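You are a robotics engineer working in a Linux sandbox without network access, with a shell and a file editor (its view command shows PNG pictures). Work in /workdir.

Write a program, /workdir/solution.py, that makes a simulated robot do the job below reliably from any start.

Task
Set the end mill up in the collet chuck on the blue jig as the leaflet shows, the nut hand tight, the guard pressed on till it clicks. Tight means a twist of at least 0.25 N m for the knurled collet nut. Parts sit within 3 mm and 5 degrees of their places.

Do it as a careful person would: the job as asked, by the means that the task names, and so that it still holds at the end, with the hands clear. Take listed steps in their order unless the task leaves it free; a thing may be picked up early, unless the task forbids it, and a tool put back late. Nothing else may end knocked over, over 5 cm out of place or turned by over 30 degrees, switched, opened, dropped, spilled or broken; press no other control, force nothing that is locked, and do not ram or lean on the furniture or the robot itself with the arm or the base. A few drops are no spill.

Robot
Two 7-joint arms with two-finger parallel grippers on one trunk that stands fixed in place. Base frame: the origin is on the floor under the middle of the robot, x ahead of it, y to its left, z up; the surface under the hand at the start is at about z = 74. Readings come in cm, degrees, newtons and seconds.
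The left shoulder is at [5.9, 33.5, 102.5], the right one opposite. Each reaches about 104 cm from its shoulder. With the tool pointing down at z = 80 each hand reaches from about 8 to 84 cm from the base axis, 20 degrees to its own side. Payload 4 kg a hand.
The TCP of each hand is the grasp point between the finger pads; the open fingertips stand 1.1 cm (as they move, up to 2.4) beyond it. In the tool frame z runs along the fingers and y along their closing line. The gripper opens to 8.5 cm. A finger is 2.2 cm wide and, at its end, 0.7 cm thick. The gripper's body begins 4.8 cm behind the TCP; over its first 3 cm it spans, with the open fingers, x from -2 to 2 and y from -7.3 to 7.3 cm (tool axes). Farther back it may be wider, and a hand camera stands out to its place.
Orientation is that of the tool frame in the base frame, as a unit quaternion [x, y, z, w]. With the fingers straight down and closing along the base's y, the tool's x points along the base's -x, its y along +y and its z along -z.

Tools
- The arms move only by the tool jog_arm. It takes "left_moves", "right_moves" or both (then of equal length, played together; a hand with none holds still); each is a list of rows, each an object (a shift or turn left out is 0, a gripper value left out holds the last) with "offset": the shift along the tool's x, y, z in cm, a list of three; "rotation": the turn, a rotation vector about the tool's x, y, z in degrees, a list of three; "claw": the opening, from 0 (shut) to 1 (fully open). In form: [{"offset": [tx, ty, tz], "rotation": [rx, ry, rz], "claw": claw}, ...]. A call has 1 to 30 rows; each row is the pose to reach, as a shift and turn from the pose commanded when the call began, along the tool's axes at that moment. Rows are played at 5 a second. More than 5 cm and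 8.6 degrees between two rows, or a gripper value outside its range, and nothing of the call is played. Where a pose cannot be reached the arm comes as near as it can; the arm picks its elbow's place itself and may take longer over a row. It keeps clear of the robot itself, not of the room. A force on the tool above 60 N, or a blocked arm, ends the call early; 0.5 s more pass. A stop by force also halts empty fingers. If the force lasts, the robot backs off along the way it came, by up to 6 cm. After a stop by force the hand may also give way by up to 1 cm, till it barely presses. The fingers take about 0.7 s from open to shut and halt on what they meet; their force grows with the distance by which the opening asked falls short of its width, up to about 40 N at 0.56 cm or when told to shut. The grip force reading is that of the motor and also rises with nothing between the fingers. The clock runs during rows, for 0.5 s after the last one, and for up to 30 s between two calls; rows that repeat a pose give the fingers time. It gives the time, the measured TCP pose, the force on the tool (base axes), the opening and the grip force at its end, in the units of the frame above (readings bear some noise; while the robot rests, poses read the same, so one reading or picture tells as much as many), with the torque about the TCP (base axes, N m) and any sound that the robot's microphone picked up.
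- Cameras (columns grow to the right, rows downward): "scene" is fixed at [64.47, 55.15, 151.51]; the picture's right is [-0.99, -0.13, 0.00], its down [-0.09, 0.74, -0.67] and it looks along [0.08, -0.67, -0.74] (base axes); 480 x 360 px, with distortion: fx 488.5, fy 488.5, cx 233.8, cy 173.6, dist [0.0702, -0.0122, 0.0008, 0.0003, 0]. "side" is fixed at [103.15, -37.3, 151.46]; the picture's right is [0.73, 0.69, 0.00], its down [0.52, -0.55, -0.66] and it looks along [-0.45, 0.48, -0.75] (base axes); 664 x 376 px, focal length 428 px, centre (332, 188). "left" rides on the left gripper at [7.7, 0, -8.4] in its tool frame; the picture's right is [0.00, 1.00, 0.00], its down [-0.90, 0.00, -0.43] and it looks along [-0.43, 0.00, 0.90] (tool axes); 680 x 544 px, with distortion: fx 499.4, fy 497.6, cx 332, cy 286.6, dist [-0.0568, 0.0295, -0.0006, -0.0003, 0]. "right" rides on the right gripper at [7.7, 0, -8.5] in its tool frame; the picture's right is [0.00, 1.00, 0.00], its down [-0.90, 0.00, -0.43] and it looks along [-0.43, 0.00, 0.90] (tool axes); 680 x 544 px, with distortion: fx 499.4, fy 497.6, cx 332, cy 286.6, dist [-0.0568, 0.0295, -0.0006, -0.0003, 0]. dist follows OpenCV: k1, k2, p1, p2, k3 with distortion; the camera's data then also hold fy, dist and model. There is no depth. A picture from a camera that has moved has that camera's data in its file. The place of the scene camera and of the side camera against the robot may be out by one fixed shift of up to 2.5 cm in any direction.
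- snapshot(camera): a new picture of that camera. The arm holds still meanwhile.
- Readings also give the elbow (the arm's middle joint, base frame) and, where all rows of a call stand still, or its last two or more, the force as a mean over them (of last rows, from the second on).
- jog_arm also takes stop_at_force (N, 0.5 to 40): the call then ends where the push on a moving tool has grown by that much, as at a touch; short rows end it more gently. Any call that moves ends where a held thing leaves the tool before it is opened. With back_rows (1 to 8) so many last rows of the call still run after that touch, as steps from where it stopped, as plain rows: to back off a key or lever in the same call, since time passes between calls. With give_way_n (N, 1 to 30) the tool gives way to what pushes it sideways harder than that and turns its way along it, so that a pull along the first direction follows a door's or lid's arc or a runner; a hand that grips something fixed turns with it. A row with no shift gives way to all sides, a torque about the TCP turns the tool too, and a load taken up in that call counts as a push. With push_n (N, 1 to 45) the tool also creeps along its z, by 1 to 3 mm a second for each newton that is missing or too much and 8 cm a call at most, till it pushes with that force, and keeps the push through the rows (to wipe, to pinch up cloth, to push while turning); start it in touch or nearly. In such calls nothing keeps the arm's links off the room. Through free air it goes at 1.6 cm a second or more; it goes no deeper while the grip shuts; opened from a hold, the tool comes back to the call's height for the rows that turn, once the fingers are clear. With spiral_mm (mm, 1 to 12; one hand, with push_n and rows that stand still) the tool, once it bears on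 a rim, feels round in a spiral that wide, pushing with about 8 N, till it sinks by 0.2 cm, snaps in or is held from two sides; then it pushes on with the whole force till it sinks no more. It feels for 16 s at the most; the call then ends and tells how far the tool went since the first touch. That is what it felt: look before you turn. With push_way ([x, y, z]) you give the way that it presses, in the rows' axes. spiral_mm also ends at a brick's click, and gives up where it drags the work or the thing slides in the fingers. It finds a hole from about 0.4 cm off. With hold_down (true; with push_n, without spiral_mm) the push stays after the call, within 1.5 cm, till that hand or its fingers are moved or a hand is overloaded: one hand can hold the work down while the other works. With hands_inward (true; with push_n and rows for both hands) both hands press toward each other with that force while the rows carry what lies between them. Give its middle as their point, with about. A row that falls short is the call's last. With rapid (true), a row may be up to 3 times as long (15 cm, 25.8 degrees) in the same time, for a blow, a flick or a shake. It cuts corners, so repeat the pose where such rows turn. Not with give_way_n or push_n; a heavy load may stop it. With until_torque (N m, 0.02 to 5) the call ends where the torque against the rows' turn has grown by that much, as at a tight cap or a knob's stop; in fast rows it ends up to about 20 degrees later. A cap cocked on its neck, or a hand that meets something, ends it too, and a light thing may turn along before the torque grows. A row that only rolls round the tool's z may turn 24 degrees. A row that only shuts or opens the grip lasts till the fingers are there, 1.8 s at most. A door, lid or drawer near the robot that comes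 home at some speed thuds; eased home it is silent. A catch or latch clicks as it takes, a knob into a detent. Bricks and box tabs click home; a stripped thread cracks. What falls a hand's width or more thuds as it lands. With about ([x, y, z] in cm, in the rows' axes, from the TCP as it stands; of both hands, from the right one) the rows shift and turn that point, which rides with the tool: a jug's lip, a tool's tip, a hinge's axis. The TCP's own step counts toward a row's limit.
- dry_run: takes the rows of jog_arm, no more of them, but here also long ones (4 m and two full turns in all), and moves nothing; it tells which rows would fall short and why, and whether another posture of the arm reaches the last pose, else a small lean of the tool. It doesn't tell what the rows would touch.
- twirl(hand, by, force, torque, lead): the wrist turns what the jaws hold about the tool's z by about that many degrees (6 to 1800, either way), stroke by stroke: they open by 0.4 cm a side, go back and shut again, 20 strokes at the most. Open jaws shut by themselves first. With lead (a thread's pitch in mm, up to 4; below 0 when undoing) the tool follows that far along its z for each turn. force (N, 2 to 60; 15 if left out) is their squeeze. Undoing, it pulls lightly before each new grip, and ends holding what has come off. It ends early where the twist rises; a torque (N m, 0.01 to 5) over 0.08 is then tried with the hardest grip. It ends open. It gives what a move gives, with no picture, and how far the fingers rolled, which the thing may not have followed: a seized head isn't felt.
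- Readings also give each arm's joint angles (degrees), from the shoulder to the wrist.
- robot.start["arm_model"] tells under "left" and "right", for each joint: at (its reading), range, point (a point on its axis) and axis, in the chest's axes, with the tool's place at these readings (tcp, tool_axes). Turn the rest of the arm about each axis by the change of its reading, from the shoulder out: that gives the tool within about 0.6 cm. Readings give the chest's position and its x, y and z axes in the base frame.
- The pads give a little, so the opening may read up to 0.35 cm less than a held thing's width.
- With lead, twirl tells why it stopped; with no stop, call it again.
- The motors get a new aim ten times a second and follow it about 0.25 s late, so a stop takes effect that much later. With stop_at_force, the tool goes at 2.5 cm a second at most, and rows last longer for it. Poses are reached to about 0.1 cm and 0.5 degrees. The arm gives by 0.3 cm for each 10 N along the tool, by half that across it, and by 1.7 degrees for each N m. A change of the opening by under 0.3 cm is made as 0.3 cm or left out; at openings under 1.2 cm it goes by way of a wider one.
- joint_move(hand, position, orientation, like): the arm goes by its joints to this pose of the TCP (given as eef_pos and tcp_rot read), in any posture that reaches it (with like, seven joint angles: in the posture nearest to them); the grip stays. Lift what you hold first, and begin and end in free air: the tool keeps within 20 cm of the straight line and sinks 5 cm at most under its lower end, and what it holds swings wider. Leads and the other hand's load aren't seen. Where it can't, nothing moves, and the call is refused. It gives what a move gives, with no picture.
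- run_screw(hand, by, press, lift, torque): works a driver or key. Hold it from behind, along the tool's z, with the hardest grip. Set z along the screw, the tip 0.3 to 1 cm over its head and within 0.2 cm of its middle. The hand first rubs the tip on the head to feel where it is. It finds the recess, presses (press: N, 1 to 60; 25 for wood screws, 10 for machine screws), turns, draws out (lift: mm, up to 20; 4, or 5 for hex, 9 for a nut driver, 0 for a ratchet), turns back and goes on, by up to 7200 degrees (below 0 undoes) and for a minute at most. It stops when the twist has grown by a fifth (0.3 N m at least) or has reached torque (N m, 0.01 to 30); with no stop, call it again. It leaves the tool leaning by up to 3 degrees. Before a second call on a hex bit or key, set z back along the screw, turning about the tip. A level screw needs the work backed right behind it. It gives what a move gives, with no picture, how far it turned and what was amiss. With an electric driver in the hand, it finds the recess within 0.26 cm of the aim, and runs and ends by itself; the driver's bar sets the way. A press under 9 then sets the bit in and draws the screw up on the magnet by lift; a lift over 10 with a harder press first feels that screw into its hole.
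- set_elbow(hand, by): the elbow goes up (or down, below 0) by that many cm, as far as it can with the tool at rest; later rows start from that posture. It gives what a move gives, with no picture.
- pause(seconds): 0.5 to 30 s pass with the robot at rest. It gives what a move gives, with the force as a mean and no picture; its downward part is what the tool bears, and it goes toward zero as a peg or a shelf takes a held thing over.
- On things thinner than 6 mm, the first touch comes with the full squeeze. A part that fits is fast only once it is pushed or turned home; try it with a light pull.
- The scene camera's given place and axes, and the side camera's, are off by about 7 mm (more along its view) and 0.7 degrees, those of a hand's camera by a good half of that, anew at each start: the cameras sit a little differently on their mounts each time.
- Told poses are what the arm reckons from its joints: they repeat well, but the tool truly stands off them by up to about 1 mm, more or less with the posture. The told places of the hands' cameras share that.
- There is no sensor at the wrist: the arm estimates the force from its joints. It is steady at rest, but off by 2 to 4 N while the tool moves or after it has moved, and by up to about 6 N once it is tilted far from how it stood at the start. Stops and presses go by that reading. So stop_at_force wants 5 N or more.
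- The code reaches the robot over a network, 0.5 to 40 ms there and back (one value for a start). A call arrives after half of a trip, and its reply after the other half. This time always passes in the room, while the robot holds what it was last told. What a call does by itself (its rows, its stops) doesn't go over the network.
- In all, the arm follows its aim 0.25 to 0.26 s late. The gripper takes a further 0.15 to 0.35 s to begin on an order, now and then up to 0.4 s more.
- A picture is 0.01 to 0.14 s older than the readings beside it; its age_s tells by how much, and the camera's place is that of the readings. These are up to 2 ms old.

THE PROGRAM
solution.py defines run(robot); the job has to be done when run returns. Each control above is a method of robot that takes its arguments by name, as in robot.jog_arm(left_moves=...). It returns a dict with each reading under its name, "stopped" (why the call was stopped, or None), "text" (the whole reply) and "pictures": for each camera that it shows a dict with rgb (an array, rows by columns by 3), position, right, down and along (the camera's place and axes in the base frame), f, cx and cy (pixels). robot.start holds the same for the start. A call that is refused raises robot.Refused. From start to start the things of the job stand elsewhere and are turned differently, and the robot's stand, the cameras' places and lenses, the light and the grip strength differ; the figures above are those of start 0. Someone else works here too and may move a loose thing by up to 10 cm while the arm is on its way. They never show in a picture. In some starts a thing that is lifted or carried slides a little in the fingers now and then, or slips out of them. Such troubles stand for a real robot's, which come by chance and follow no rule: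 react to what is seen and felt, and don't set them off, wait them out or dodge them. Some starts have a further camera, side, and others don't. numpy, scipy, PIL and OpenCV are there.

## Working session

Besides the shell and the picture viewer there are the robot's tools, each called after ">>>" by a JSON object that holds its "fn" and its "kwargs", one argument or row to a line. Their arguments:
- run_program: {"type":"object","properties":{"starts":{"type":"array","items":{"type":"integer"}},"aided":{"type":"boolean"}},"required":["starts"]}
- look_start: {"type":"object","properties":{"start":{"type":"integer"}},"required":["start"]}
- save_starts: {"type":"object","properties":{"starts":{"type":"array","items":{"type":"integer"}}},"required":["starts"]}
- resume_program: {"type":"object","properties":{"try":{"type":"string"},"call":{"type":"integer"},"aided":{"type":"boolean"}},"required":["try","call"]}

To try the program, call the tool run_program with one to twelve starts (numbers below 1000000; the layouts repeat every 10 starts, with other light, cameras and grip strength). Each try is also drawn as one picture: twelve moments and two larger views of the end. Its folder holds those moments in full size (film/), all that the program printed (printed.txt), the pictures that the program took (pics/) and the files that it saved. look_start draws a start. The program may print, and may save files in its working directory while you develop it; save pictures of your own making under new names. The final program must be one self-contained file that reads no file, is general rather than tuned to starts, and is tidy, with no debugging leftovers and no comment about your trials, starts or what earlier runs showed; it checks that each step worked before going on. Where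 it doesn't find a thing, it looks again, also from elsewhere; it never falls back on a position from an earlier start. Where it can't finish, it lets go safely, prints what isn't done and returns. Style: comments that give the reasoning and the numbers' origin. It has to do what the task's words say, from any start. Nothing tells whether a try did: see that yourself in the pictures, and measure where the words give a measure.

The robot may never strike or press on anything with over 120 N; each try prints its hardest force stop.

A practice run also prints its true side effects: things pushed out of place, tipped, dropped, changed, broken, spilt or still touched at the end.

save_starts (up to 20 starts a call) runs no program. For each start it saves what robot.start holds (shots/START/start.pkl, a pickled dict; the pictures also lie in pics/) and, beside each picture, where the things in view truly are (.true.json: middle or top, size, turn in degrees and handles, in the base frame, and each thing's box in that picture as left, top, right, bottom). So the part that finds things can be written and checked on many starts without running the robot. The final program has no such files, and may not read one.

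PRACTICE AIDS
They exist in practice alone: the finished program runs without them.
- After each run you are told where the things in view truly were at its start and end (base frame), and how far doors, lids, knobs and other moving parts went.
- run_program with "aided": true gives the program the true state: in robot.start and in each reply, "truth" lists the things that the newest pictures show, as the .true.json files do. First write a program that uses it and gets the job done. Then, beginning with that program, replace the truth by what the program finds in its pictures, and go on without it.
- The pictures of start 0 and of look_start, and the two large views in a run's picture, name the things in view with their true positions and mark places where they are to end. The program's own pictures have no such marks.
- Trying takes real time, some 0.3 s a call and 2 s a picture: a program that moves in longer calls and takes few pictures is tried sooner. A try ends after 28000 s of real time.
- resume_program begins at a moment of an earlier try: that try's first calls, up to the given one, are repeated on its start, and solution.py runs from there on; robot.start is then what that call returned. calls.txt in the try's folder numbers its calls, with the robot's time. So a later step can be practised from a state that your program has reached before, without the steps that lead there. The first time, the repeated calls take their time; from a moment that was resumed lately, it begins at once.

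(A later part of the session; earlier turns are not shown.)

View /tmp/a.png

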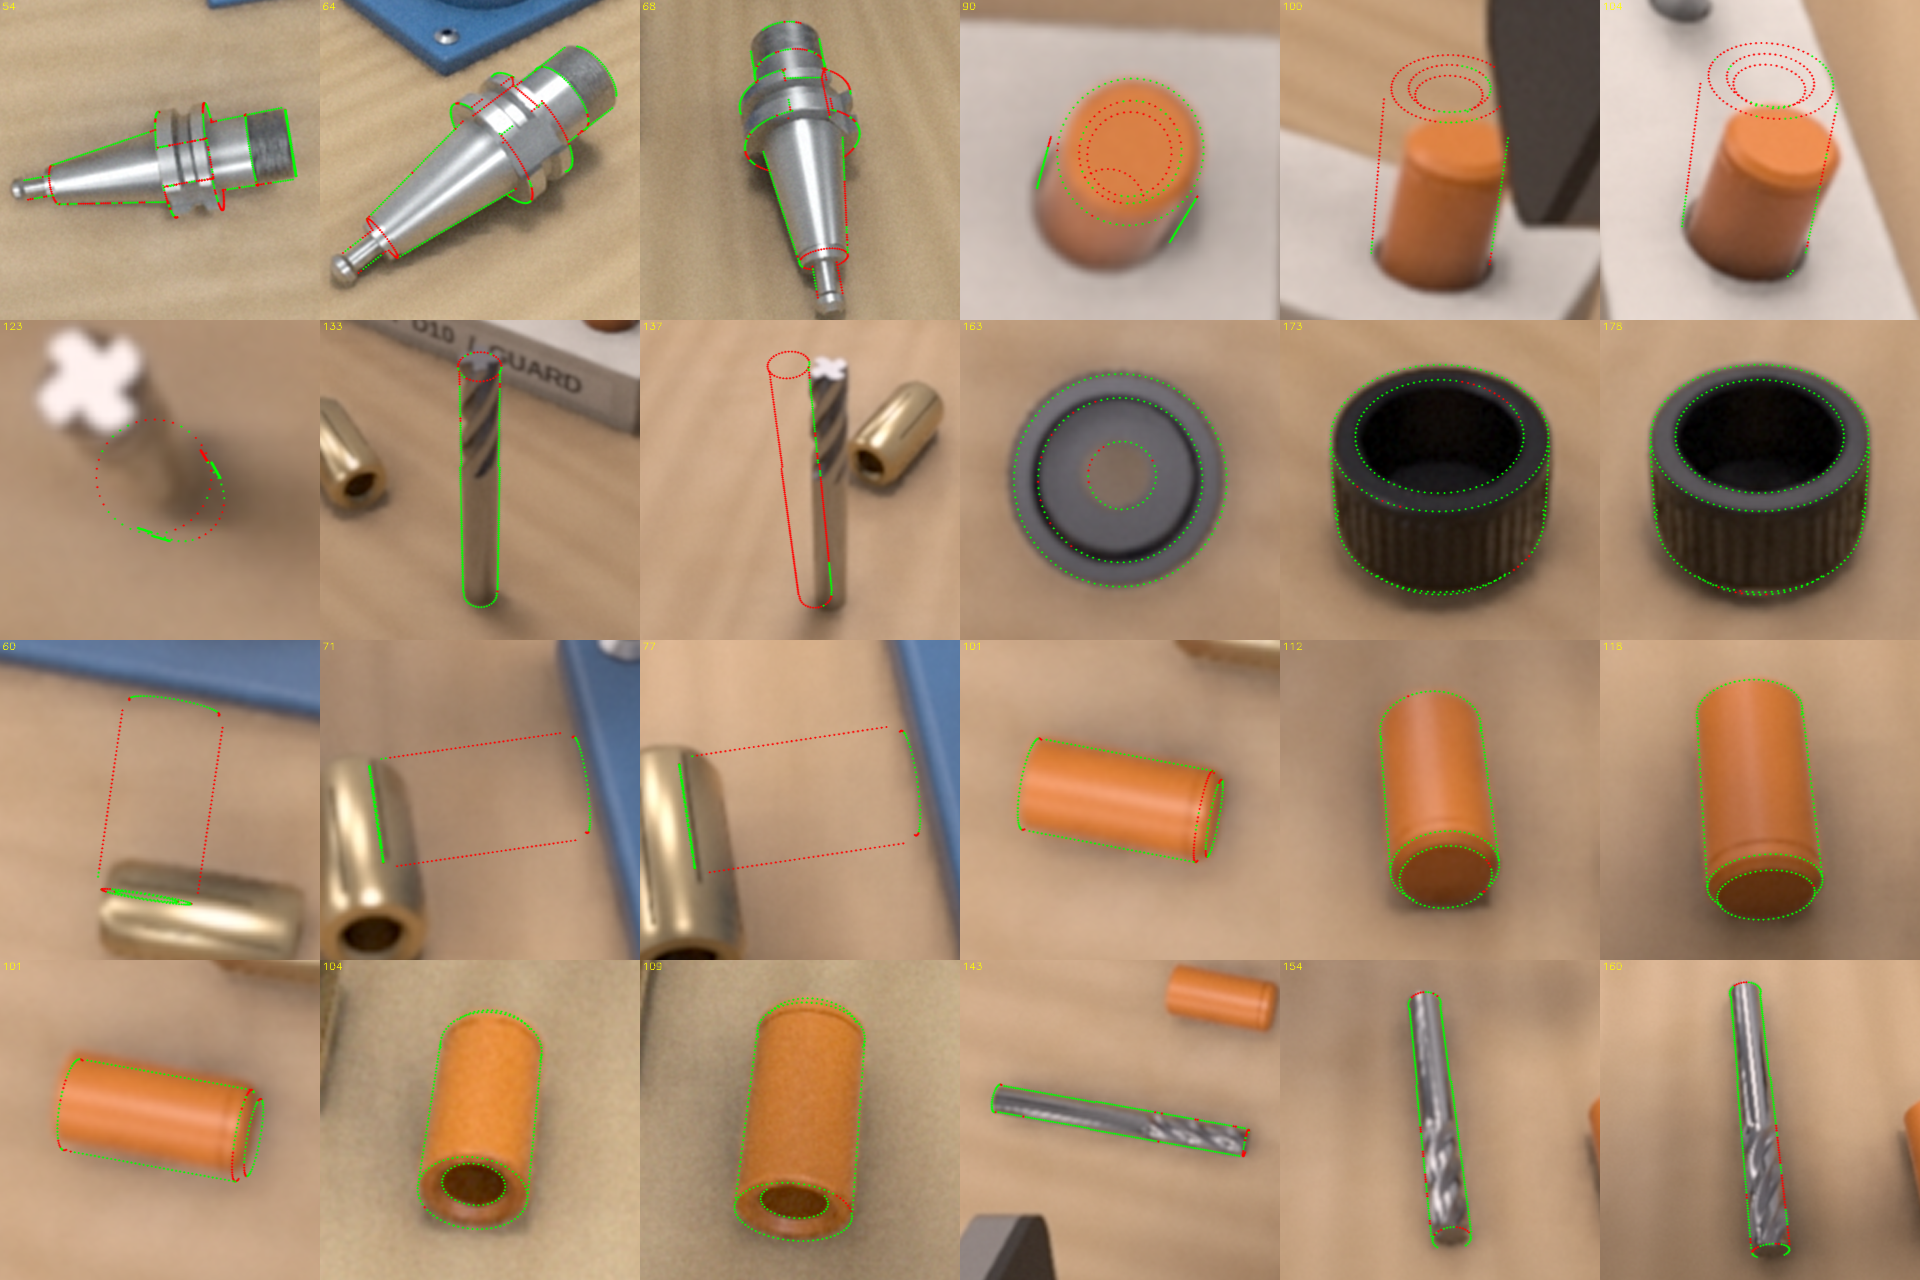

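```bash
cd /workdir && cat build.sh && wc -l src/*.py dev/*.py && cat src/10_head.py src/20_shapes.py
```

```text
#!/bin/bash
# ./build.sh            final program;  ./build.sh dev [experiment.py]   with logging hook
cd /workdir
cat src/*.py > lib.py
if [ "$1" = dev ]; then cat lib.py $2 dev/hook.py > solution.py; else cp lib.py solution.py; fi
python3 -m py_compile solution.py && wc -l solution.py
  112 src/10_head.py
  141 src/20_shapes.py
   64 src/30_things.py
  313 src/40_vision.py
  196 src/50_arm.py
  417 src/60_job.py
   19 dev/ba.py
   43 dev/ba1.py
   75 dev/base.py
   37 dev/dv.py
   14 dev/e1.py
   27 dev/e2.py
    5 dev/e3.py
   14 dev/e4.py
   28 dev/geo.py
   63 dev/hook.py
   28 dev/kin.py
   14 dev/lm.py
   11 dev/mont.py
   24 dev/rl.py
   33 dev/tune.py
   46 dev/x1.py
   23 dev/x_drop1.py
   19 dev/x_under.py
 1766 total
"""Sets an end mill up in the collet chuck on the blue jig.

Lengths are in cm, angles in degrees, forces in N; poses are 4 x 4 matrices.
"""
import copy
import functools
import itertools
from collections import namedtuple

import cv2
import numpy as np
from scipy.ndimage import map_coordinates
from scipy.spatial.transform import Rotation

UP = np.array([0.0, 0.0, 1.0])
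TABLE = 74.0                    # height of the table top, as the task gives it
TABLE_FRONT = 48.5              # x of its near edge


class Trouble(Exception):
    """A step did not work out; the message says how."""


# --------------------------------------------------------------------------- poses

def frame(place=(0, 0, 0), axes=np.eye(3)):
    pose = np.eye(4)
    pose[:3, :3], pose[:3, 3] = axes, place
    return pose


def rotation(vector):
    return Rotation.from_rotvec(vector, degrees=True).as_matrix()


def turn_of(axes):
    """The rotation vector of a rotation matrix."""
    return Rotation.from_matrix(axes).as_rotvec(degrees=True)


def unit(vector):
    return vector / (np.linalg.norm(vector, axis=-1, keepdims=True) + 1e-12)


def apply(pose, points):
    return np.asarray(points, float) @ pose[:3, :3].T + pose[:3, 3]


def inverse(pose):
    return frame(-pose[:3, :3].T @ pose[:3, 3], pose[:3, :3].T)


def shifted(pose, by):
    return frame(pose[:3, 3] + by, pose[:3, :3])


def turned(pose, vector, pivot):
    """The pose, turned by a rotation vector about a point (both in the base frame)."""
    turn = rotation(vector)
    return frame(pivot + turn @ (pose[:3, 3] - pivot), turn @ pose[:3, :3])


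def between(first, last, share):
    """The pose that far along the straight way from one pose to another."""
    turn = turn_of(last[:3, :3] @ first[:3, :3].T)
    return frame(first[:3, 3] + share * (last[:3, 3] - first[:3, 3]),
                 rotation(share * turn) @ first[:3, :3])


def apart(first, last):
    """Distance and angle between two poses."""
    step = inverse(first) @ last
    return np.linalg.norm(step[:3, 3]), np.linalg.norm(turn_of(step[:3, :3]))


def swing_to(start, goal):
    """The shortest rotation vector that takes one direction into another."""
    normal = np.cross(start, goal)
    return unit(normal) * np.degrees(np.arctan2(np.linalg.norm(normal), np.dot(start, goal)))


def level(heading):
    return np.array([np.cos(np.radians(heading)), np.sin(np.radians(heading)), 0.0])


def heading_of(vector):
    return np.degrees(np.arctan2(vector[1], vector[0]))


def wrap(angle, period=360):
    return (angle + period / 2) % period - period / 2


def tool_axes(heading, tilt, under=False):
    """Fingers leaning by tilt from straight down toward heading, closing line level, camera on top or under."""
    z = np.sin(np.radians(tilt)) * level(heading) - np.cos(np.radians(tilt)) * UP
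    y = level(heading + (90 if under else -90))
    return np.column_stack([np.cross(y, z), y, z])


def steps(reach, step):
    """Even steps from -reach to reach, through zero."""
    return step * np.arange(-round(reach / step), round(reach / step) + 1)


def grid(*spans):
    """All sums of steps along some directions; a span is (direction, reach, step)."""
    shifts = np.zeros((1, 3))
    for direction, reach, step in spans:
        shifts = (shifts[:, None] + np.outer(steps(reach, step), direction)).reshape(-1, 3)
    return shifts


# --------------------------------------------------------------------------- shapes

class Box:
    def __init__(self, low, high):
        low, high = np.minimum(low, high), np.maximum(low, high)
        self.middle, self.half = (low + high) / 2, (high - low) / 2
        self.radius = np.linalg.norm(self.half)

    def distance(self, points):
        """Signed distance from the surface, negative inside."""
        beyond = np.abs(points - self.middle) - self.half
        return np.linalg.norm(np.maximum(beyond, 0), axis=-1) + np.minimum(beyond.max(-1), 0)

    def skin(self, spacing):
        """Points all over the surface."""
        lines = [np.linspace(-h, h, int(np.ceil(2 * h / spacing)) + 1) for h in self.half]
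        points = np.stack(np.meshgrid(*lines), -1).reshape(-1, 3) + self.middle
        return points[self.distance(points) > -1e-6]


class Turned:
    """A body of revolution about z. The outside and the bore are lists of (z, radius), z rising."""

    def __init__(self, outside, bore=((0, -9),)):
        self.outside, self.bore = np.array(outside, float).T, np.array(bore, float).T
        self.low, self.high = self.outside[0, [0, -1]]
        self.middle = UP * (self.low + self.high) / 2
        self.radius = np.hypot((self.high - self.low) / 2, self.outside[1].max())

    def distance(self, points):
        r, z = np.hypot(points[..., 0], points[..., 1]), points[..., 2]
        across = np.maximum(r - np.interp(z, *self.outside), np.interp(z, *self.bore) - r)
        along = np.maximum(self.low - z, z - self.high)
        return np.hypot(np.maximum(across, 0), np.maximum(along, 0)) + np.minimum(np.maximum(across, along), 0)

    def skin(self, spacing):
        heights = np.linspace(self.low, self.high, int(np.ceil((self.high - self.low) / spacing)) + 1)
        return np.vstack([circle(z, np.interp(z, *self.outside), spacing)[0] for z in heights])


class Slotted(Turned):
    """The holder: its flange has a slot on either side along x, 1.61 wide and down to 1.63 from the axis."""

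    def distance(self, points):
        in_slot = np.minimum(0.805 - abs(points[..., 1]), abs(points[..., 0]) - 1.63)
        return np.maximum(super().distance(points), in_slot)


def circle(z, radius, spacing, middle=(0, 0)):
    """Points on a level circle, and the step from each to the next."""
    count = max(12, int(2 * np.pi * radius / spacing))
    around = np.exp(2j * np.pi * np.arange(count) / count)
    points, onward = complex(*middle) + radius * around, radius * around * 2j * np.pi / count
    return np.c_[points.real, points.imag, np.full(count, z)], np.c_[onward.real, onward.imag, np.zeros(count)]


def line(start, end, spacing):
    start, end = np.array(start, float), np.array(end, float)
    count = max(2, int(np.linalg.norm(end - start) / spacing))
    onward = np.tile((end - start) / count, (count, 1))
    return start + onward * (np.arange(count)[:, None] + 0.5), onward


def rectangle(x, y, z):
    """The four sides of a level rectangle with these half sizes."""
    corners = [(x, y, z), (-x, y, z), (-x, -y, z), (x, -y, z)]
    return list(zip(corners, corners[1:] + corners[:1]))


class Shape:
    """What a thing fills (solids) and the edges that a picture shows of it.

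    rings are (z, radius) or (z, radius, x, y); flanks are (z0, r0, z1, r1), stretches of a round
    side whose outline depends on where it is seen from; lines are pairs of end points.
    """

    def __init__(self, solids, rings=(), flanks=(), lines=(), spacing=0.15):
        self.solids, self.flanks, self.spacing = solids, flanks, spacing
        self.edges = [circle(ring[0], ring[1], spacing, ring[2:] or (0, 0)) for ring in rings]
        self.edges += [line(*ends, spacing) for ends in lines]

    def middle(self):
        return (self.skin.min(0) + self.skin.max(0)) / 2

    def radius(self):
        return np.linalg.norm(self.skin - self.middle, axis=1).max()

    def skin(self):
        """Points all over the surface, closer together on the smaller solids."""
        return np.vstack([solid.skin(min(0.3 + solid.radius / 10, 1.5)) for solid in self.solids])

    def outline(self, eye):
        """Points on the edges as seen from eye (in the shape's frame), and the step along each."""
        edges, away = list(self.edges), np.hypot(eye[0], eye[1])
        for z0, r0, z1, r1 in self.flanks:
            # The line of sight grazes the cone where the cone's radius, carried on to the eye's
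            # height, is the eye's distance from the axis times the cosine of the angle round it.
            cosine = (r0 + (r1 - r0) * (eye[2] - z0) / (z1 - z0)) / max(away, 1e-6)
            for side in (-1, 1) if abs(cosine) < 1 else ():
                outward = level(heading_of(eye) + side * np.degrees(np.arccos(cosine)))
                edges.append(line(r0 * outward + z0 * UP, r1 * outward + z1 * UP, self.spacing))
        points, onward = (np.vstack(column) for column in zip(*edges))
        on_body = np.min([solid.distance(points) for solid in self.solids], 0) < 0.1     # slots cut rings short
        return points[on_body], onward[on_body]


Body = namedtuple("Body", "shape pose")


def hidden(points, eye, bodies):
    """Which of the points the bodies hide from eye."""
    ways = unit(eye - points)
    lengths = np.linalg.norm(eye - points, axis=1) - 2      # a camera's own housing hides nothing
    covered = np.zeros(len(points), bool)
    for shape, pose in bodies:
        starts, local_ways = apply(inverse(pose), points), ways @ pose[:3, :3]
        for solid in shape.solids:
            # Only the stretch of each ray within the solid's bounding ball is sampled.
            nearest = ((solid.middle - starts) * local_ways).sum(1)
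            chord = solid.radius ** 2 - ((solid.middle - starts) ** 2).sum(1) + nearest ** 2
            half = np.sqrt(np.maximum(chord, 0))
            first, last = np.maximum(nearest - half, 0.05), np.minimum(nearest + half, lengths)
            rays = np.flatnonzero((last > first) & ~covered)
            along = first[rays, None] + np.outer((last - first)[rays], np.linspace(0, 1, 28) ** 1.5)
            samples = starts[rays, None] + along[..., None] * local_ways[rays, None]
            covered[rays] = solid.distance(samples).min(1, initial=1) < -0.03
    return covered


def distances(points, bodies):
    """How far each point is from the nearest of the bodies; negative inside one."""
    nearest = np.full(len(points), np.inf)
    for shape, pose in bodies:
        local = apply(inverse(pose), points)
        nearest = np.min([nearest, *(solid.distance(local) for solid in shape.solids)], 0)
    return nearest
```

```bash
cd /workdir && cat src/30_things.py src/40_vision.py
```

```text
# --------------------------------------------------------------------------- the things
# All sizes are measured from pictures. The jig and the racks have their origin in the middle of
# their foot, the parts in the middle of the end that is on top in the chuck.

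SCREWS = list(itertools.product((-3.2, 3.2), (-4.8, 4.8)))
JIG = Shape([Box((-4.47, -5.97, 0), (4.47, 5.97, 1.08)), Turned([(1.1, 3.2), (8.76, 3.2)], [(0, 1.7)]),
             *(Box((-0.7, 1.8 * side, 8.8), (0.7, 3.1 * side, 9.8)) for side in (-1, 1)),       # the keys
             *(Box((x - 0.3, y - 0.3, 1), (x + 0.3, y + 0.3, 1.57)) for x, y in SCREWS)],
            rings=[(8.76, 3.2), (8.76, 1.7)] + [(1.575, 0.2, x, y) for x, y in SCREWS],
            flanks=[(1.5, 3.2, 8.6, 3.2)], lines=rectangle(4.476, 5.972, 1.08))
STAND = Shape([Box((-5, -5, 0), (5, 5, 0.8)), Turned([(0.8, 2.5), (8.8, 2.5)], [(0, 1.6)])],
              flanks=[(1, 2.5, 8.7, 2.5)], lines=rectangle(5, 5, 0.8), spacing=0.25)
BLOCK = Shape([Box((-8.5, -2.5, 0), (8.5, 2.5, 2.6))], lines=rectangle(8.5, 2.5, 2.6), spacing=0.25)

SLOTS = [ends for x, y in itertools.product((-1, 1), (-0.805, 0.805)) for ends in (
    [(1.62 * x, y, -3.2), (2.15 * x, y, -3.2)], [(1.62 * x, y, -3.2), (1.62 * x, 0, -3.2)],
    [(1.62 * x, y, -3.2), (1.62 * x, y, -5.18)],
    [(2.15 * x, y, -3.2), (2.15 * x, y, -3.8)], [(2.15 * x, y, -4.6), (2.15 * x, y, -5.18)])]
HOLDER = Shape([Turned([(-3.2, 1.45), (-0.1, 1.5), (0, 1.38)], [(-0.2, 1.02), (0, 1.16)]),      # nose
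                Slotted([(-5.18, 2.29), (-3.2, 2.29)]),                                         # flange
                Turned([(-10.25, 0.88), (-5.18, 1.6)]), Turned([(-12.3, 0.44), (-10.25, 0.44)])],   # taper, stud
               rings=[(0, 1.38), (0, 1.16), (-0.2, 1.02), (-1.6, 1.5), (-3.2, 2.29), (-5.18, 2.29), (-10.25, 0.88)],
               flanks=[(-3.1, 1.45, -0.1, 1.5), (-10.2, 0.885, -5.2, 1.6), (-11.7, 0.44, -10.4, 0.44)],
               lines=SLOTS, spacing=0.1)
COLLET = Shape([Turned([(-3.8, 0.9), (-3.6, 1), (-0.2, 1), (0, 0.9)],                            # both ends are alike
                       [(-3.8, 0.63), (-3.67, 0.52), (-0.13, 0.52), (0, 0.63)])],
               rings=[(0, 0.9), (0, 0.63), (-0.13, 0.52), (-3.67, 0.52), (-3.8, 0.63), (-3.8, 0.9)],
               flanks=[(-3.6, 1, -0.2, 1)], spacing=0.08)
MILL = Shape([Turned([(-8.9, 0.5), (0, 0.5)])], rings=[(0, 0.5), (-8.9, 0.48)],
             flanks=[(-8.8, 0.5, -3.4, 0.5), (-3.4, 0.47, -0.1, 0.47)], spacing=0.08)
NUT = Shape([Turned([(-2.6, 2.07), (-0.4, 2.07), (0, 1.78)], [(-0.4, 1.58), (-0.39, 0.71)])],
            rings=[(0, 1.78), (0, 0.71), (-0.4, 2.07), (-2.6, 2.07), (-2.6, 1.6)],
            flanks=[(-2.5, 2.09, -0.5, 2.09)], spacing=0.12)
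GUARD = Shape([Turned([(-3.6, 0.9), (-0.2, 0.9), (0, 0.76)], [(-3.6, 0.72), (-3.4, 0.52), (-0.41, 0.52), (-0.4, -9)])],
              rings=[(0, 0.76), (-0.2, 0.9), (-3.6, 0.9), (-3.4, 0.52)], flanks=[(-3.5, 0.9, -0.2, 0.9)], spacing=0.08)

# A hand's camera in the tool frame, as told: its right, its down and the way it looks.
CAMERA = frame((7.69, 0, -8.475), np.transpose([(0, 1, 0), (-0.9028, 0, -0.43), (-0.43, 0, 0.9028)]))


def finger_reach(gap):
    """How far the fingertips stand beyond the TCP: they ride on links 5.7 long."""
    return np.sqrt(5.73 ** 2 - (gap / 2 - 0.46) ** 2) - 3.21


@functools.lru_cache(maxsize=None)
def hand_shape(gap):
    """A hand at an opening (rounded by the caller), with the edges of its pads that its camera sees."""
    tip, half, lines = finger_reach(gap), gap / 2, []
    solids = [Turned([(-36, 4.7), (-13.5, 4.7), (-13.4, 4.2), (-8.5, 4.2)]),           # wrist and body
              Box((-3.5, -4, -8.5), (3.5, 4, -6.5)),
              Box((6, -2.2, -8.6), (10, 2.2, -12.5)), Box((-7.3, -2.2, -7.8), (0, 2.2, -12))]   # cameras
    for side in (-1, 1):
        face, strip, back = side * half, side * (half + 0.13), side * (half + 0.64)
        solids += [Box((-1.1, face, tip), (1.1, back, tip - 3.8)),
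                   Box((-0.7, back, tip - 0.8), (0.7, side * (half + 1.4), tip - 3.8)),
                   Box((-1.5, back, tip - 3.8), (1.5, side * (half + 3.1), tip - 5.8)),
                   Box((-2, side * 0.7, tip - 5.8), (2, side * max(half + 3.1, 6.5), -9))]
        lines += [((1.11, y, tip - 3.7), (1.11, y, tip - 0.6)) for y in (strip, back)]
        lines += [((1.11, strip, tip - 3.8), (1.11, back, tip - 3.8)), ((-0.5, face, tip), (0.5, face, tip)),
                  ((-1.11, face, tip - 2.6), (-1.11, face, tip - 0.6)), ((0.8, face, tip + 0.05), (0.8, back, tip + 0.05))]
    return Shape(solids, lines=lines, spacing=0.1)

# --------------------------------------------------------------------------- seeing

class View:
    """One picture, freed of distortion, with its camera's pose and the hands that stand in it."""

    def __init__(self, picture, side, hands):
        self.lens = np.array([[picture["f"], 0, picture["cx"]],
                              [0, picture.get("fy", picture["f"]), picture["cy"]], [0, 0, 1.0]])
        rgb = np.asarray(picture["rgb"], np.float32)
        self.size = np.array(rgb.shape[1::-1])
        maps = cv2.initUndistortRectifyMap(self.lens, np.array(picture.get("dist", np.zeros(5)), float),
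                                           None, self.lens, rgb.shape[1::-1], cv2.CV_32FC1)
        self.rgb = np.clip(cv2.remap(rgb, *maps, cv2.INTER_CUBIC, borderMode=cv2.BORDER_REPLICATE), 0, 255)
        axes = np.column_stack([picture["right"], picture["down"], picture["along"]])
        self.told = frame(picture["position"], Rotation.from_matrix(axes).as_matrix())
        self.pose, self.side = self.told, side
        # The camera's reading is finer than the tool's, so the own hand is placed from it.
        self.hands = [Body(hands[0].shape, self.told @ inverse(CAMERA)), hands[1]]

        # Edges as the colour structure tensor: its trace is the squared contrast, and the complex
        # number (xx - yy) + 2i xy carries twice the edge's direction. Neither depends on which side
        # is the brighter one, which on shiny metal changes with the view.
        smooth = cv2.GaussianBlur(np.sqrt(self.rgb + 20), (0, 0), 1.0)
        dy, dx = np.gradient(smooth, axis=(0, 1))
        self.contrast = (dx * dx + dy * dy).sum(2)
        self.doubled = ((dx + 1j * dy) ** 2).sum(2).astype(np.complex64)
        # The median stands for the camera's grain and the wood's figure; an edge has to beat both.
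        self.edginess = self.doubled / (self.contrast + 9 * np.median(self.contrast))

    def project(self, points, pose=None):
        """Pixels of points of the base frame, as complex numbers: column + i row."""
        local = apply(inverse(self.pose if pose is None else pose), points) @ self.lens.T
        return (local[..., 0] + 1j * local[..., 1]) / np.maximum(local[..., 2], 0.1)

    def point_at(self, pixels, height):
        """Where the rays through these pixels reach a height."""
        pixels = np.asarray(pixels)
        rays = np.stack([pixels.real, pixels.imag, np.ones(pixels.shape)], -1)
        rays = rays @ (self.pose[:3, :3] @ np.linalg.inv(self.lens)).T
        return self.pose[:3, 3] + rays * ((height - self.pose[2, 3]) / rays[..., 2:])

    def contains(self, pixels, margin=4):
        return ((pixels.real > margin) & (pixels.real < self.size[0] - margin - 1)
                & (pixels.imag > margin) & (pixels.imag < self.size[1] - margin - 1))

    def outline(self, body, others):
        """The body's visible edge points (base frame), their normals and their lengths in the picture."""
        eye = self.pose[:3, 3]
        points, onward = body.shape.outline(apply(inverse(body.pose), eye))
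        points, onward = apply(body.pose, points), onward @ body.pose[:3, :3].T
        seen = self.contains(self.project(points)) & (points[:, 2] > TABLE - 0.3)
        seen[seen] = ~hidden(points[seen], eye, [body, *others, *self.hands])
        points, onward = points[seen], onward[seen]
        along = self.project(points + onward / 2) - self.project(points - onward / 2)
        return points, 1j * along / (abs(along) + 1e-9), abs(along)

    def agreement(self, pixels, normals):
        """1 where a clear edge with that normal runs through the pixel, 0 on plain ground, -1 across an edge."""
        columns = np.clip(np.rint(pixels.real).astype(int), 0, self.size[0] - 1)
        rows = np.clip(np.rint(pixels.imag).astype(int), 0, self.size[1] - 1)
        return (self.edginess[rows, columns] * np.conj(normals) ** 2).real * self.contains(pixels, 1)

    def without(self, bodies):
        """A copy in which the hands and the outlines of these bodies are rubbed out."""
        coarse = np.add.outer(1j * np.arange(5, self.size[1], 10), np.arange(5, self.size[0], 10))
        known = hidden(self.point_at(coarse.ravel(), TABLE), self.pose[:3, 3], self.hands).reshape(coarse.shape)
        known = cv2.resize(known.astype(np.uint8), tuple(self.size))
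        for body in bodies:
            pixels = self.project(self.outline(body, bodies)[0])
            known[pixels.imag.astype(int), pixels.real.astype(int)] = 1
        view = copy.copy(self)
        view.edginess = self.edginess * (cv2.dilate(known, np.ones((5, 5), np.uint8)) == 0)
        return view

    def matches(self, body, others, reach):
        """Pairs each outline point with the nearest clear edge within reach pixels along its normal."""
        points, normals, lengths = self.outline(body, others)
        offsets = steps(reach + 0.5, 0.5)
        probes = self.project(points)[:, None] + normals[:, None] * offsets
        where = [probes.imag, probes.real]
        strength = np.sqrt(np.maximum(0, map_coordinates(self.contrast, where, order=1) + (
            map_coordinates(self.doubled, where, order=1) * np.conj(normals[:, None]) ** 2).real))
        before, here, after = strength[:, :-2], strength[:, 1:-1], strength[:, 2:]
        merit = np.maximum(self.agreement(probes[:, 1:-1], normals[:, None]), 0) * (here >= before) * (here > after)
        best = np.arange(len(points)), (merit * np.exp(-(offsets[1:-1] / reach) ** 2)).argmax(1)
        peak = 0.25 * (before - after)[best] / np.minimum((before - 2 * here + after)[best], -1e-9)
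        found = probes[:, 1:-1][best] + normals * np.clip(peak, -0.5, 0.5)
        return Matches(apply(inverse(body.pose), points), found, normals, merit[best] ** 2 * lengths / 3)


class Matches(namedtuple("Matches", "points pixels normals weights")):
    def misses(self, view, pose, camera=None):
        """How many pixels the outline of a body at this pose lies off the edges found."""
        return ((view.project(apply(pose, self.points), camera) - self.pixels) * np.conj(self.normals)).real


def settle(misses, weights, change, stiffness):
    """Gauss-Newton on the misses, with a pull of the unknowns toward zero.

    Misses well over 0.7 px lose their weight (Cauchy), so a wrongly paired edge hardly counts.
    """
    nudges = 1e-3 * np.eye(len(change))
    off = misses(change)
    slopes = np.array([misses(change + nudge) - off for nudge in nudges]) * 1e3
    for softness in (4, 2, 1, 0.7, 0.7, 0.7):
        pull = slopes * weights / (1 + (off / softness) ** 2)
        change = change - np.linalg.solve(pull @ slopes.T + stiffness * np.eye(len(change)),
                                          pull @ off + stiffness * change)
        off = misses(change)
    return change


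def scores(views, body, others, shifts=np.zeros((1, 3))):
    """The mean agreement along the body's outline in the views, for each shift of the body."""
    total, length = np.zeros(len(shifts)), 30.0     # the head start keeps scraps of outline from scoring
    for view in views:
        points, normals, lengths = view.outline(body, others)
        total += view.agreement(view.project(points + shifts[:, None]), normals) @ lengths
        length += lengths.sum()
    return total / length


def search(views, shape, poses, shifts, others):
    """The best of the poses, each tried at all the shifts, and its score."""
    table = np.array([scores(views, Body(shape, pose), others, shifts) for pose in poses])
    which, shift = np.unravel_index(table.argmax(), table.shape)
    return shifted(poses[which], shifts[shift]), table.max()


def refine(views, body, others, slack, about=None):
    """Fits the body's pose to the edges next to its outline; gives the pose and its score.

    slack: how far the body may be expected to shift along and turn about three axes: those of
    the frame about, else those of the base frame through the body's origin.
    """
    start, slack = body.pose, np.array(slack, float)
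    about = frame(start[:3, 3]) if about is None else about

    def posed(change):
        change = change * slack
        return about @ frame(change[:3], rotation(change[3:])) @ inverse(about) @ start

    change = np.zeros(6)
    for reach in (4, 3, 2):
        pairs = [view.matches(Body(body.shape, posed(change)), others, reach) for view in views]
        change = settle(lambda x: np.concatenate([found.misses(view, posed(x)) for view, found in zip(views, pairs)]),
                        np.concatenate([found.weights for found in pairs]), change, 1)
    return posed(change), scores(views, Body(body.shape, posed(change)), others)[0]


def fit_on_table(views, body, others, reach=0.5):
    """The best fit of a thing that rests on the table, within reach of where it is thought to be."""
    middle = apply(body.pose, body.shape.middle)
    step = np.degrees(0.12 / body.shape.radius)
    poses = [turned(body.pose, turn * UP, middle) for turn in steps(2 * step, step)]
    pose, _ = search(views, body.shape, poses, grid((level(0), reach, 0.1), (level(90), reach, 0.1)), others)
    return refine(views, Body(body.shape, pose), others, [0.3, 0.3, 0.05, 0.01, 0.01, 3], frame(middle))


def sweep(view, shape, rest, period, others, count=4):
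    """Looks all over the table for a thing; gives its best fits as (pose, score), the best first.

    rest is its pose on the table at the origin; period is the turn after which it looks the same.
    Its outline from above is slid over a plan of the picture's edges, at each heading in turn.
    """
    points, onward = shape.outline(apply(inverse(rest), 200 * UP))
    points, onward = apply(rest, points), onward @ rest[:3, :3].T @ [1, 1j, 0]
    seen = ~hidden(points, 200 * UP, [Body(shape, rest)])
    height = np.median(points[seen, 2])
    seen &= abs(points[:, 2] - height) < 1.2            # edges at other heights shift with the view
    points, onward = points[seen] @ [1, 1j, 0], onward[seen]

    step = max(0.12, shape.radius / 35)
    plan = np.add.outer(1j * np.arange(-30, 30, step), np.arange(-27, 27, step)) + view.pose[:3, 3] @ [1, 1j, 0]
    pixels = view.project(np.stack([plan.real, plan.imag, np.full(plan.shape, height)], -1))
    along_y, along_x = np.gradient(pixels)
    blur = 0.4 * np.median(abs(along_x))
    edges = view.without(others).edginess
    edges = sum(factor * cv2.remap(cv2.GaussianBlur(half, (0, 0), blur), pixels.real.astype(np.float32),
                                   pixels.imag.astype(np.float32), cv2.INTER_LINEAR)
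                for factor, half in ((1, edges.real), (1j, edges.imag)))
    slope = np.conj(np.sqrt(edges))                     # the edges' directions, from the picture into the plan
    edges = abs(edges) * np.exp(2j * np.angle((slope * along_x).real + 1j * (slope * along_y).real))
    edges = (edges * (plan.real > TABLE_FRONT)).astype(np.complex64)

    half = int(abs(points).max() / step) + 2
    best, best_heading = np.zeros(plan.shape), np.zeros(plan.shape)
    for heading in np.arange(0, period, np.degrees(2 / half)):
        turn = np.exp(1j * np.radians(heading))
        cells = np.rint(points * turn / step) + half * (1 + 1j)
        stencil = np.zeros((2 * half + 1,) * 2, np.complex64)
        np.add.at(stencil, (cells.imag.astype(int), cells.real.astype(int)), (1j * turn * onward) ** 2 / (abs(onward) + 1e-9))
        total = cv2.filter2D(edges.real, -1, stencil.real) + cv2.filter2D(edges.imag, -1, stencil.imag)
        best_heading[total > best] = heading
        best = np.maximum(best, total)

    fits = []
    for _ in range(count):
        cell = np.unravel_index(best.argmax(), best.shape)
        pose = frame((plan[cell].real, plan[cell].imag, 0), rotation(best_heading[cell] * UP)) @ rest
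        pose, score = fit_on_table([view], Body(shape, pose), others)
        best[abs(plan - plan[cell]) < 0.8 * shape.radius] = 0
        # A scrap at the picture's rim fits any corner, and two things can't be in one place.
        skin = apply(pose, shape.skin)
        if view.contains(view.project(skin)).mean() > 0.85 and (distances(skin, others) < -0.2).mean() < 0.03:
            fits.append((pose, score))
    return sorted(fits, key=lambda fit: -fit[1])


def resting(shape, tilt):
    """The pose of a shape on the table, its middle over the origin and its axis tilted from upright toward x."""
    axes = rotation([0, tilt, 0])
    return frame(np.r_[-(axes @ shape.middle)[:2], TABLE - (shape.skin @ axes[2]).min()], axes)


def flipped(shape, pose):
    """The pose with the ends changed round."""
    return turned(pose, 180 * pose[:3, 1], apply(pose, shape.middle))


def find_standing(views, shape, place, others):
    """The best places within 10 cm for a part that stands on either end, on the table, a plate or the block."""
    feet = grid((level(0), 10, 0.15), (level(90), 10, 0.15)) + np.r_[place, TABLE]
    for height in (0.8, 1.08, 2.6):
        feet[distances(feet * (1, 1, 0) + (TABLE + height - 0.1) * UP, others) < 0, 2] = TABLE + height
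    feet = feet[distances(feet + UP, others) > 0.4] - np.r_[place, TABLE]
    views = [view.without(others) for view in views]
    return [search(views, shape, [shifted(resting(shape, tilt), np.r_[place, 0])], feet, [])[0] for tilt in (0, 180)]


def pin_down(views, shape, pose, others):
    """Fits a loose part that shows at this pose in the first view, but may be propped up or lie higher."""
    middle = apply(pose, shape.middle)
    ray, side = unit(views[0].pose[:3, 3] - middle), unit(np.cross(UP, pose[:3, 2] + 1e-3))
    poses = [turned(pose, tilt * side, middle) for tilt in steps(24, 4)]
    shifts = grid((ray, 1.8, 0.15), (np.cross(side, UP), 0.45, 0.15), (side, 0.2, 0.1)) + 1.5 * ray
    pose, _ = search(views, shape, poses, shifts, others)
    return refine(views, Body(shape, pose), others, [0.2, 0.2, 0.2, 3, 3, 3], frame(apply(pose, shape.middle)))


def flutes(views, pose):
    """How much the edges on the upper third of a mill at this pose slant across it, as its flutes do."""
    total = 0
    for view in views:
        pixels = view.project(apply(pose, np.outer(np.linspace(-3, -0.3, 40), UP)))
        along = pixels[-1] - pixels[0]
        total += view.agreement(pixels, along / abs(along) * np.exp(-0.25j * np.pi)).mean() * abs(along)
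    return total


def register(view, body, others):
    """Shifts the view, with its hand, till a body whose pose is known lies on its edges in it.

    That takes out what the arm reckons wrongly in this posture, some 0.1 cm.
    """
    start, change = view.pose, np.zeros(3)
    for reach in (4, 2):
        found = view.matches(body, others, reach)
        change = settle(lambda x: found.misses(view, body.pose, shifted(start, 0.1 * x)), found.weights, change, 2)
        view.pose = shifted(start, 0.1 * change)
    view.hands[0] = Body(view.hands[0].shape, shifted(view.hands[0].pose, 0.1 * change))
    return view


def calibrate(views, jig):
    """Fits the jig's pose and each camera's seat on its hand to views that show the jig.

    A camera sits off its told place by the same amount in all views. Its own fingers, close by,
    give its place; the jig, which stands still while it is seen from all sides, gives its aim.
    Returns the jig's pose and the seats by side.
    """
    sides = sorted({view.side for view in views})
    # The unknowns in units of their spread: the jig's place and heading; per camera 0.5 cm and
    # 0.5 degrees; per view 0.06 cm for what the arm reckons wrongly in that posture.
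    spread = np.r_[1, 1, 0.3, 3, np.full(6 * len(sides), 0.5), np.full(3 * len(views), 0.06)]

    def unpack(change):
        placing, seats, errors = np.split(change * spread, [4, 4 + 6 * len(sides)])
        mounts = {side: frame(shift, rotation(turn)) for side, (shift, turn) in zip(sides, seats.reshape(-1, 2, 3))}
        return shifted(turned(jig, placing[3] * UP, jig[:3, 3]), placing[:3]), mounts, errors.reshape(-1, 3)

    def misses(change):
        pose, mounts, errors = unpack(change)
        return np.concatenate([found.misses(view, seen, view.told @ mounts[view.side])
                               for view, error, pair in zip(views, errors, pairs)
                               for found, seen in zip(pair, (shifted(pose, -error), view.hands[0].pose))])

    def shift_to(view, body, reach, step):
        """How far from its pose, within reach cm, the body shows in the view; and its score there."""
        right, down, along = view.pose[:3, :3].T
        poses = [shifted(body.pose, depth * along) for depth in steps(reach, 3 * step)]
        pose, score = search([view], body.shape, poses, grid((right, reach, step), (down, reach, step)), [])
        return pose[:3, 3] - body.pose[:3, 3], score

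    change = np.zeros(len(spread))
    for number, side in enumerate(sides):
        tries = [(view, *shift_to(view, view.hands[0], 1.3, 0.05)) for view in views if view.side == side]
        view, shift, _ = max(tries, key=lambda found: found[2])
        change[4 + 6 * number:][:3] = -shift @ view.pose[:3, :3] / 0.5
    for reach in (1.8, 0.2, 0):
        pose, mounts, errors = unpack(change)
        pairs = []
        for view, error in zip(views, errors):
            view.pose = view.told @ mounts[view.side]
            seen = shifted(pose, -error)
            seen = shifted(seen, shift_to(view, Body(JIG, seen), reach, 0.1)[0])
            pairs.append([view.matches(body, [], 3) for body in (Body(JIG, seen), view.hands[0])])
        change = settle(misses, np.concatenate([found.weights for pair in pairs for found in pair]), change, 2)
    pose, mounts, errors = unpack(change)
    for view, error in zip(views, errors):
        view.pose = shifted(view.told @ mounts[view.side], error)
    return pose, mounts
```

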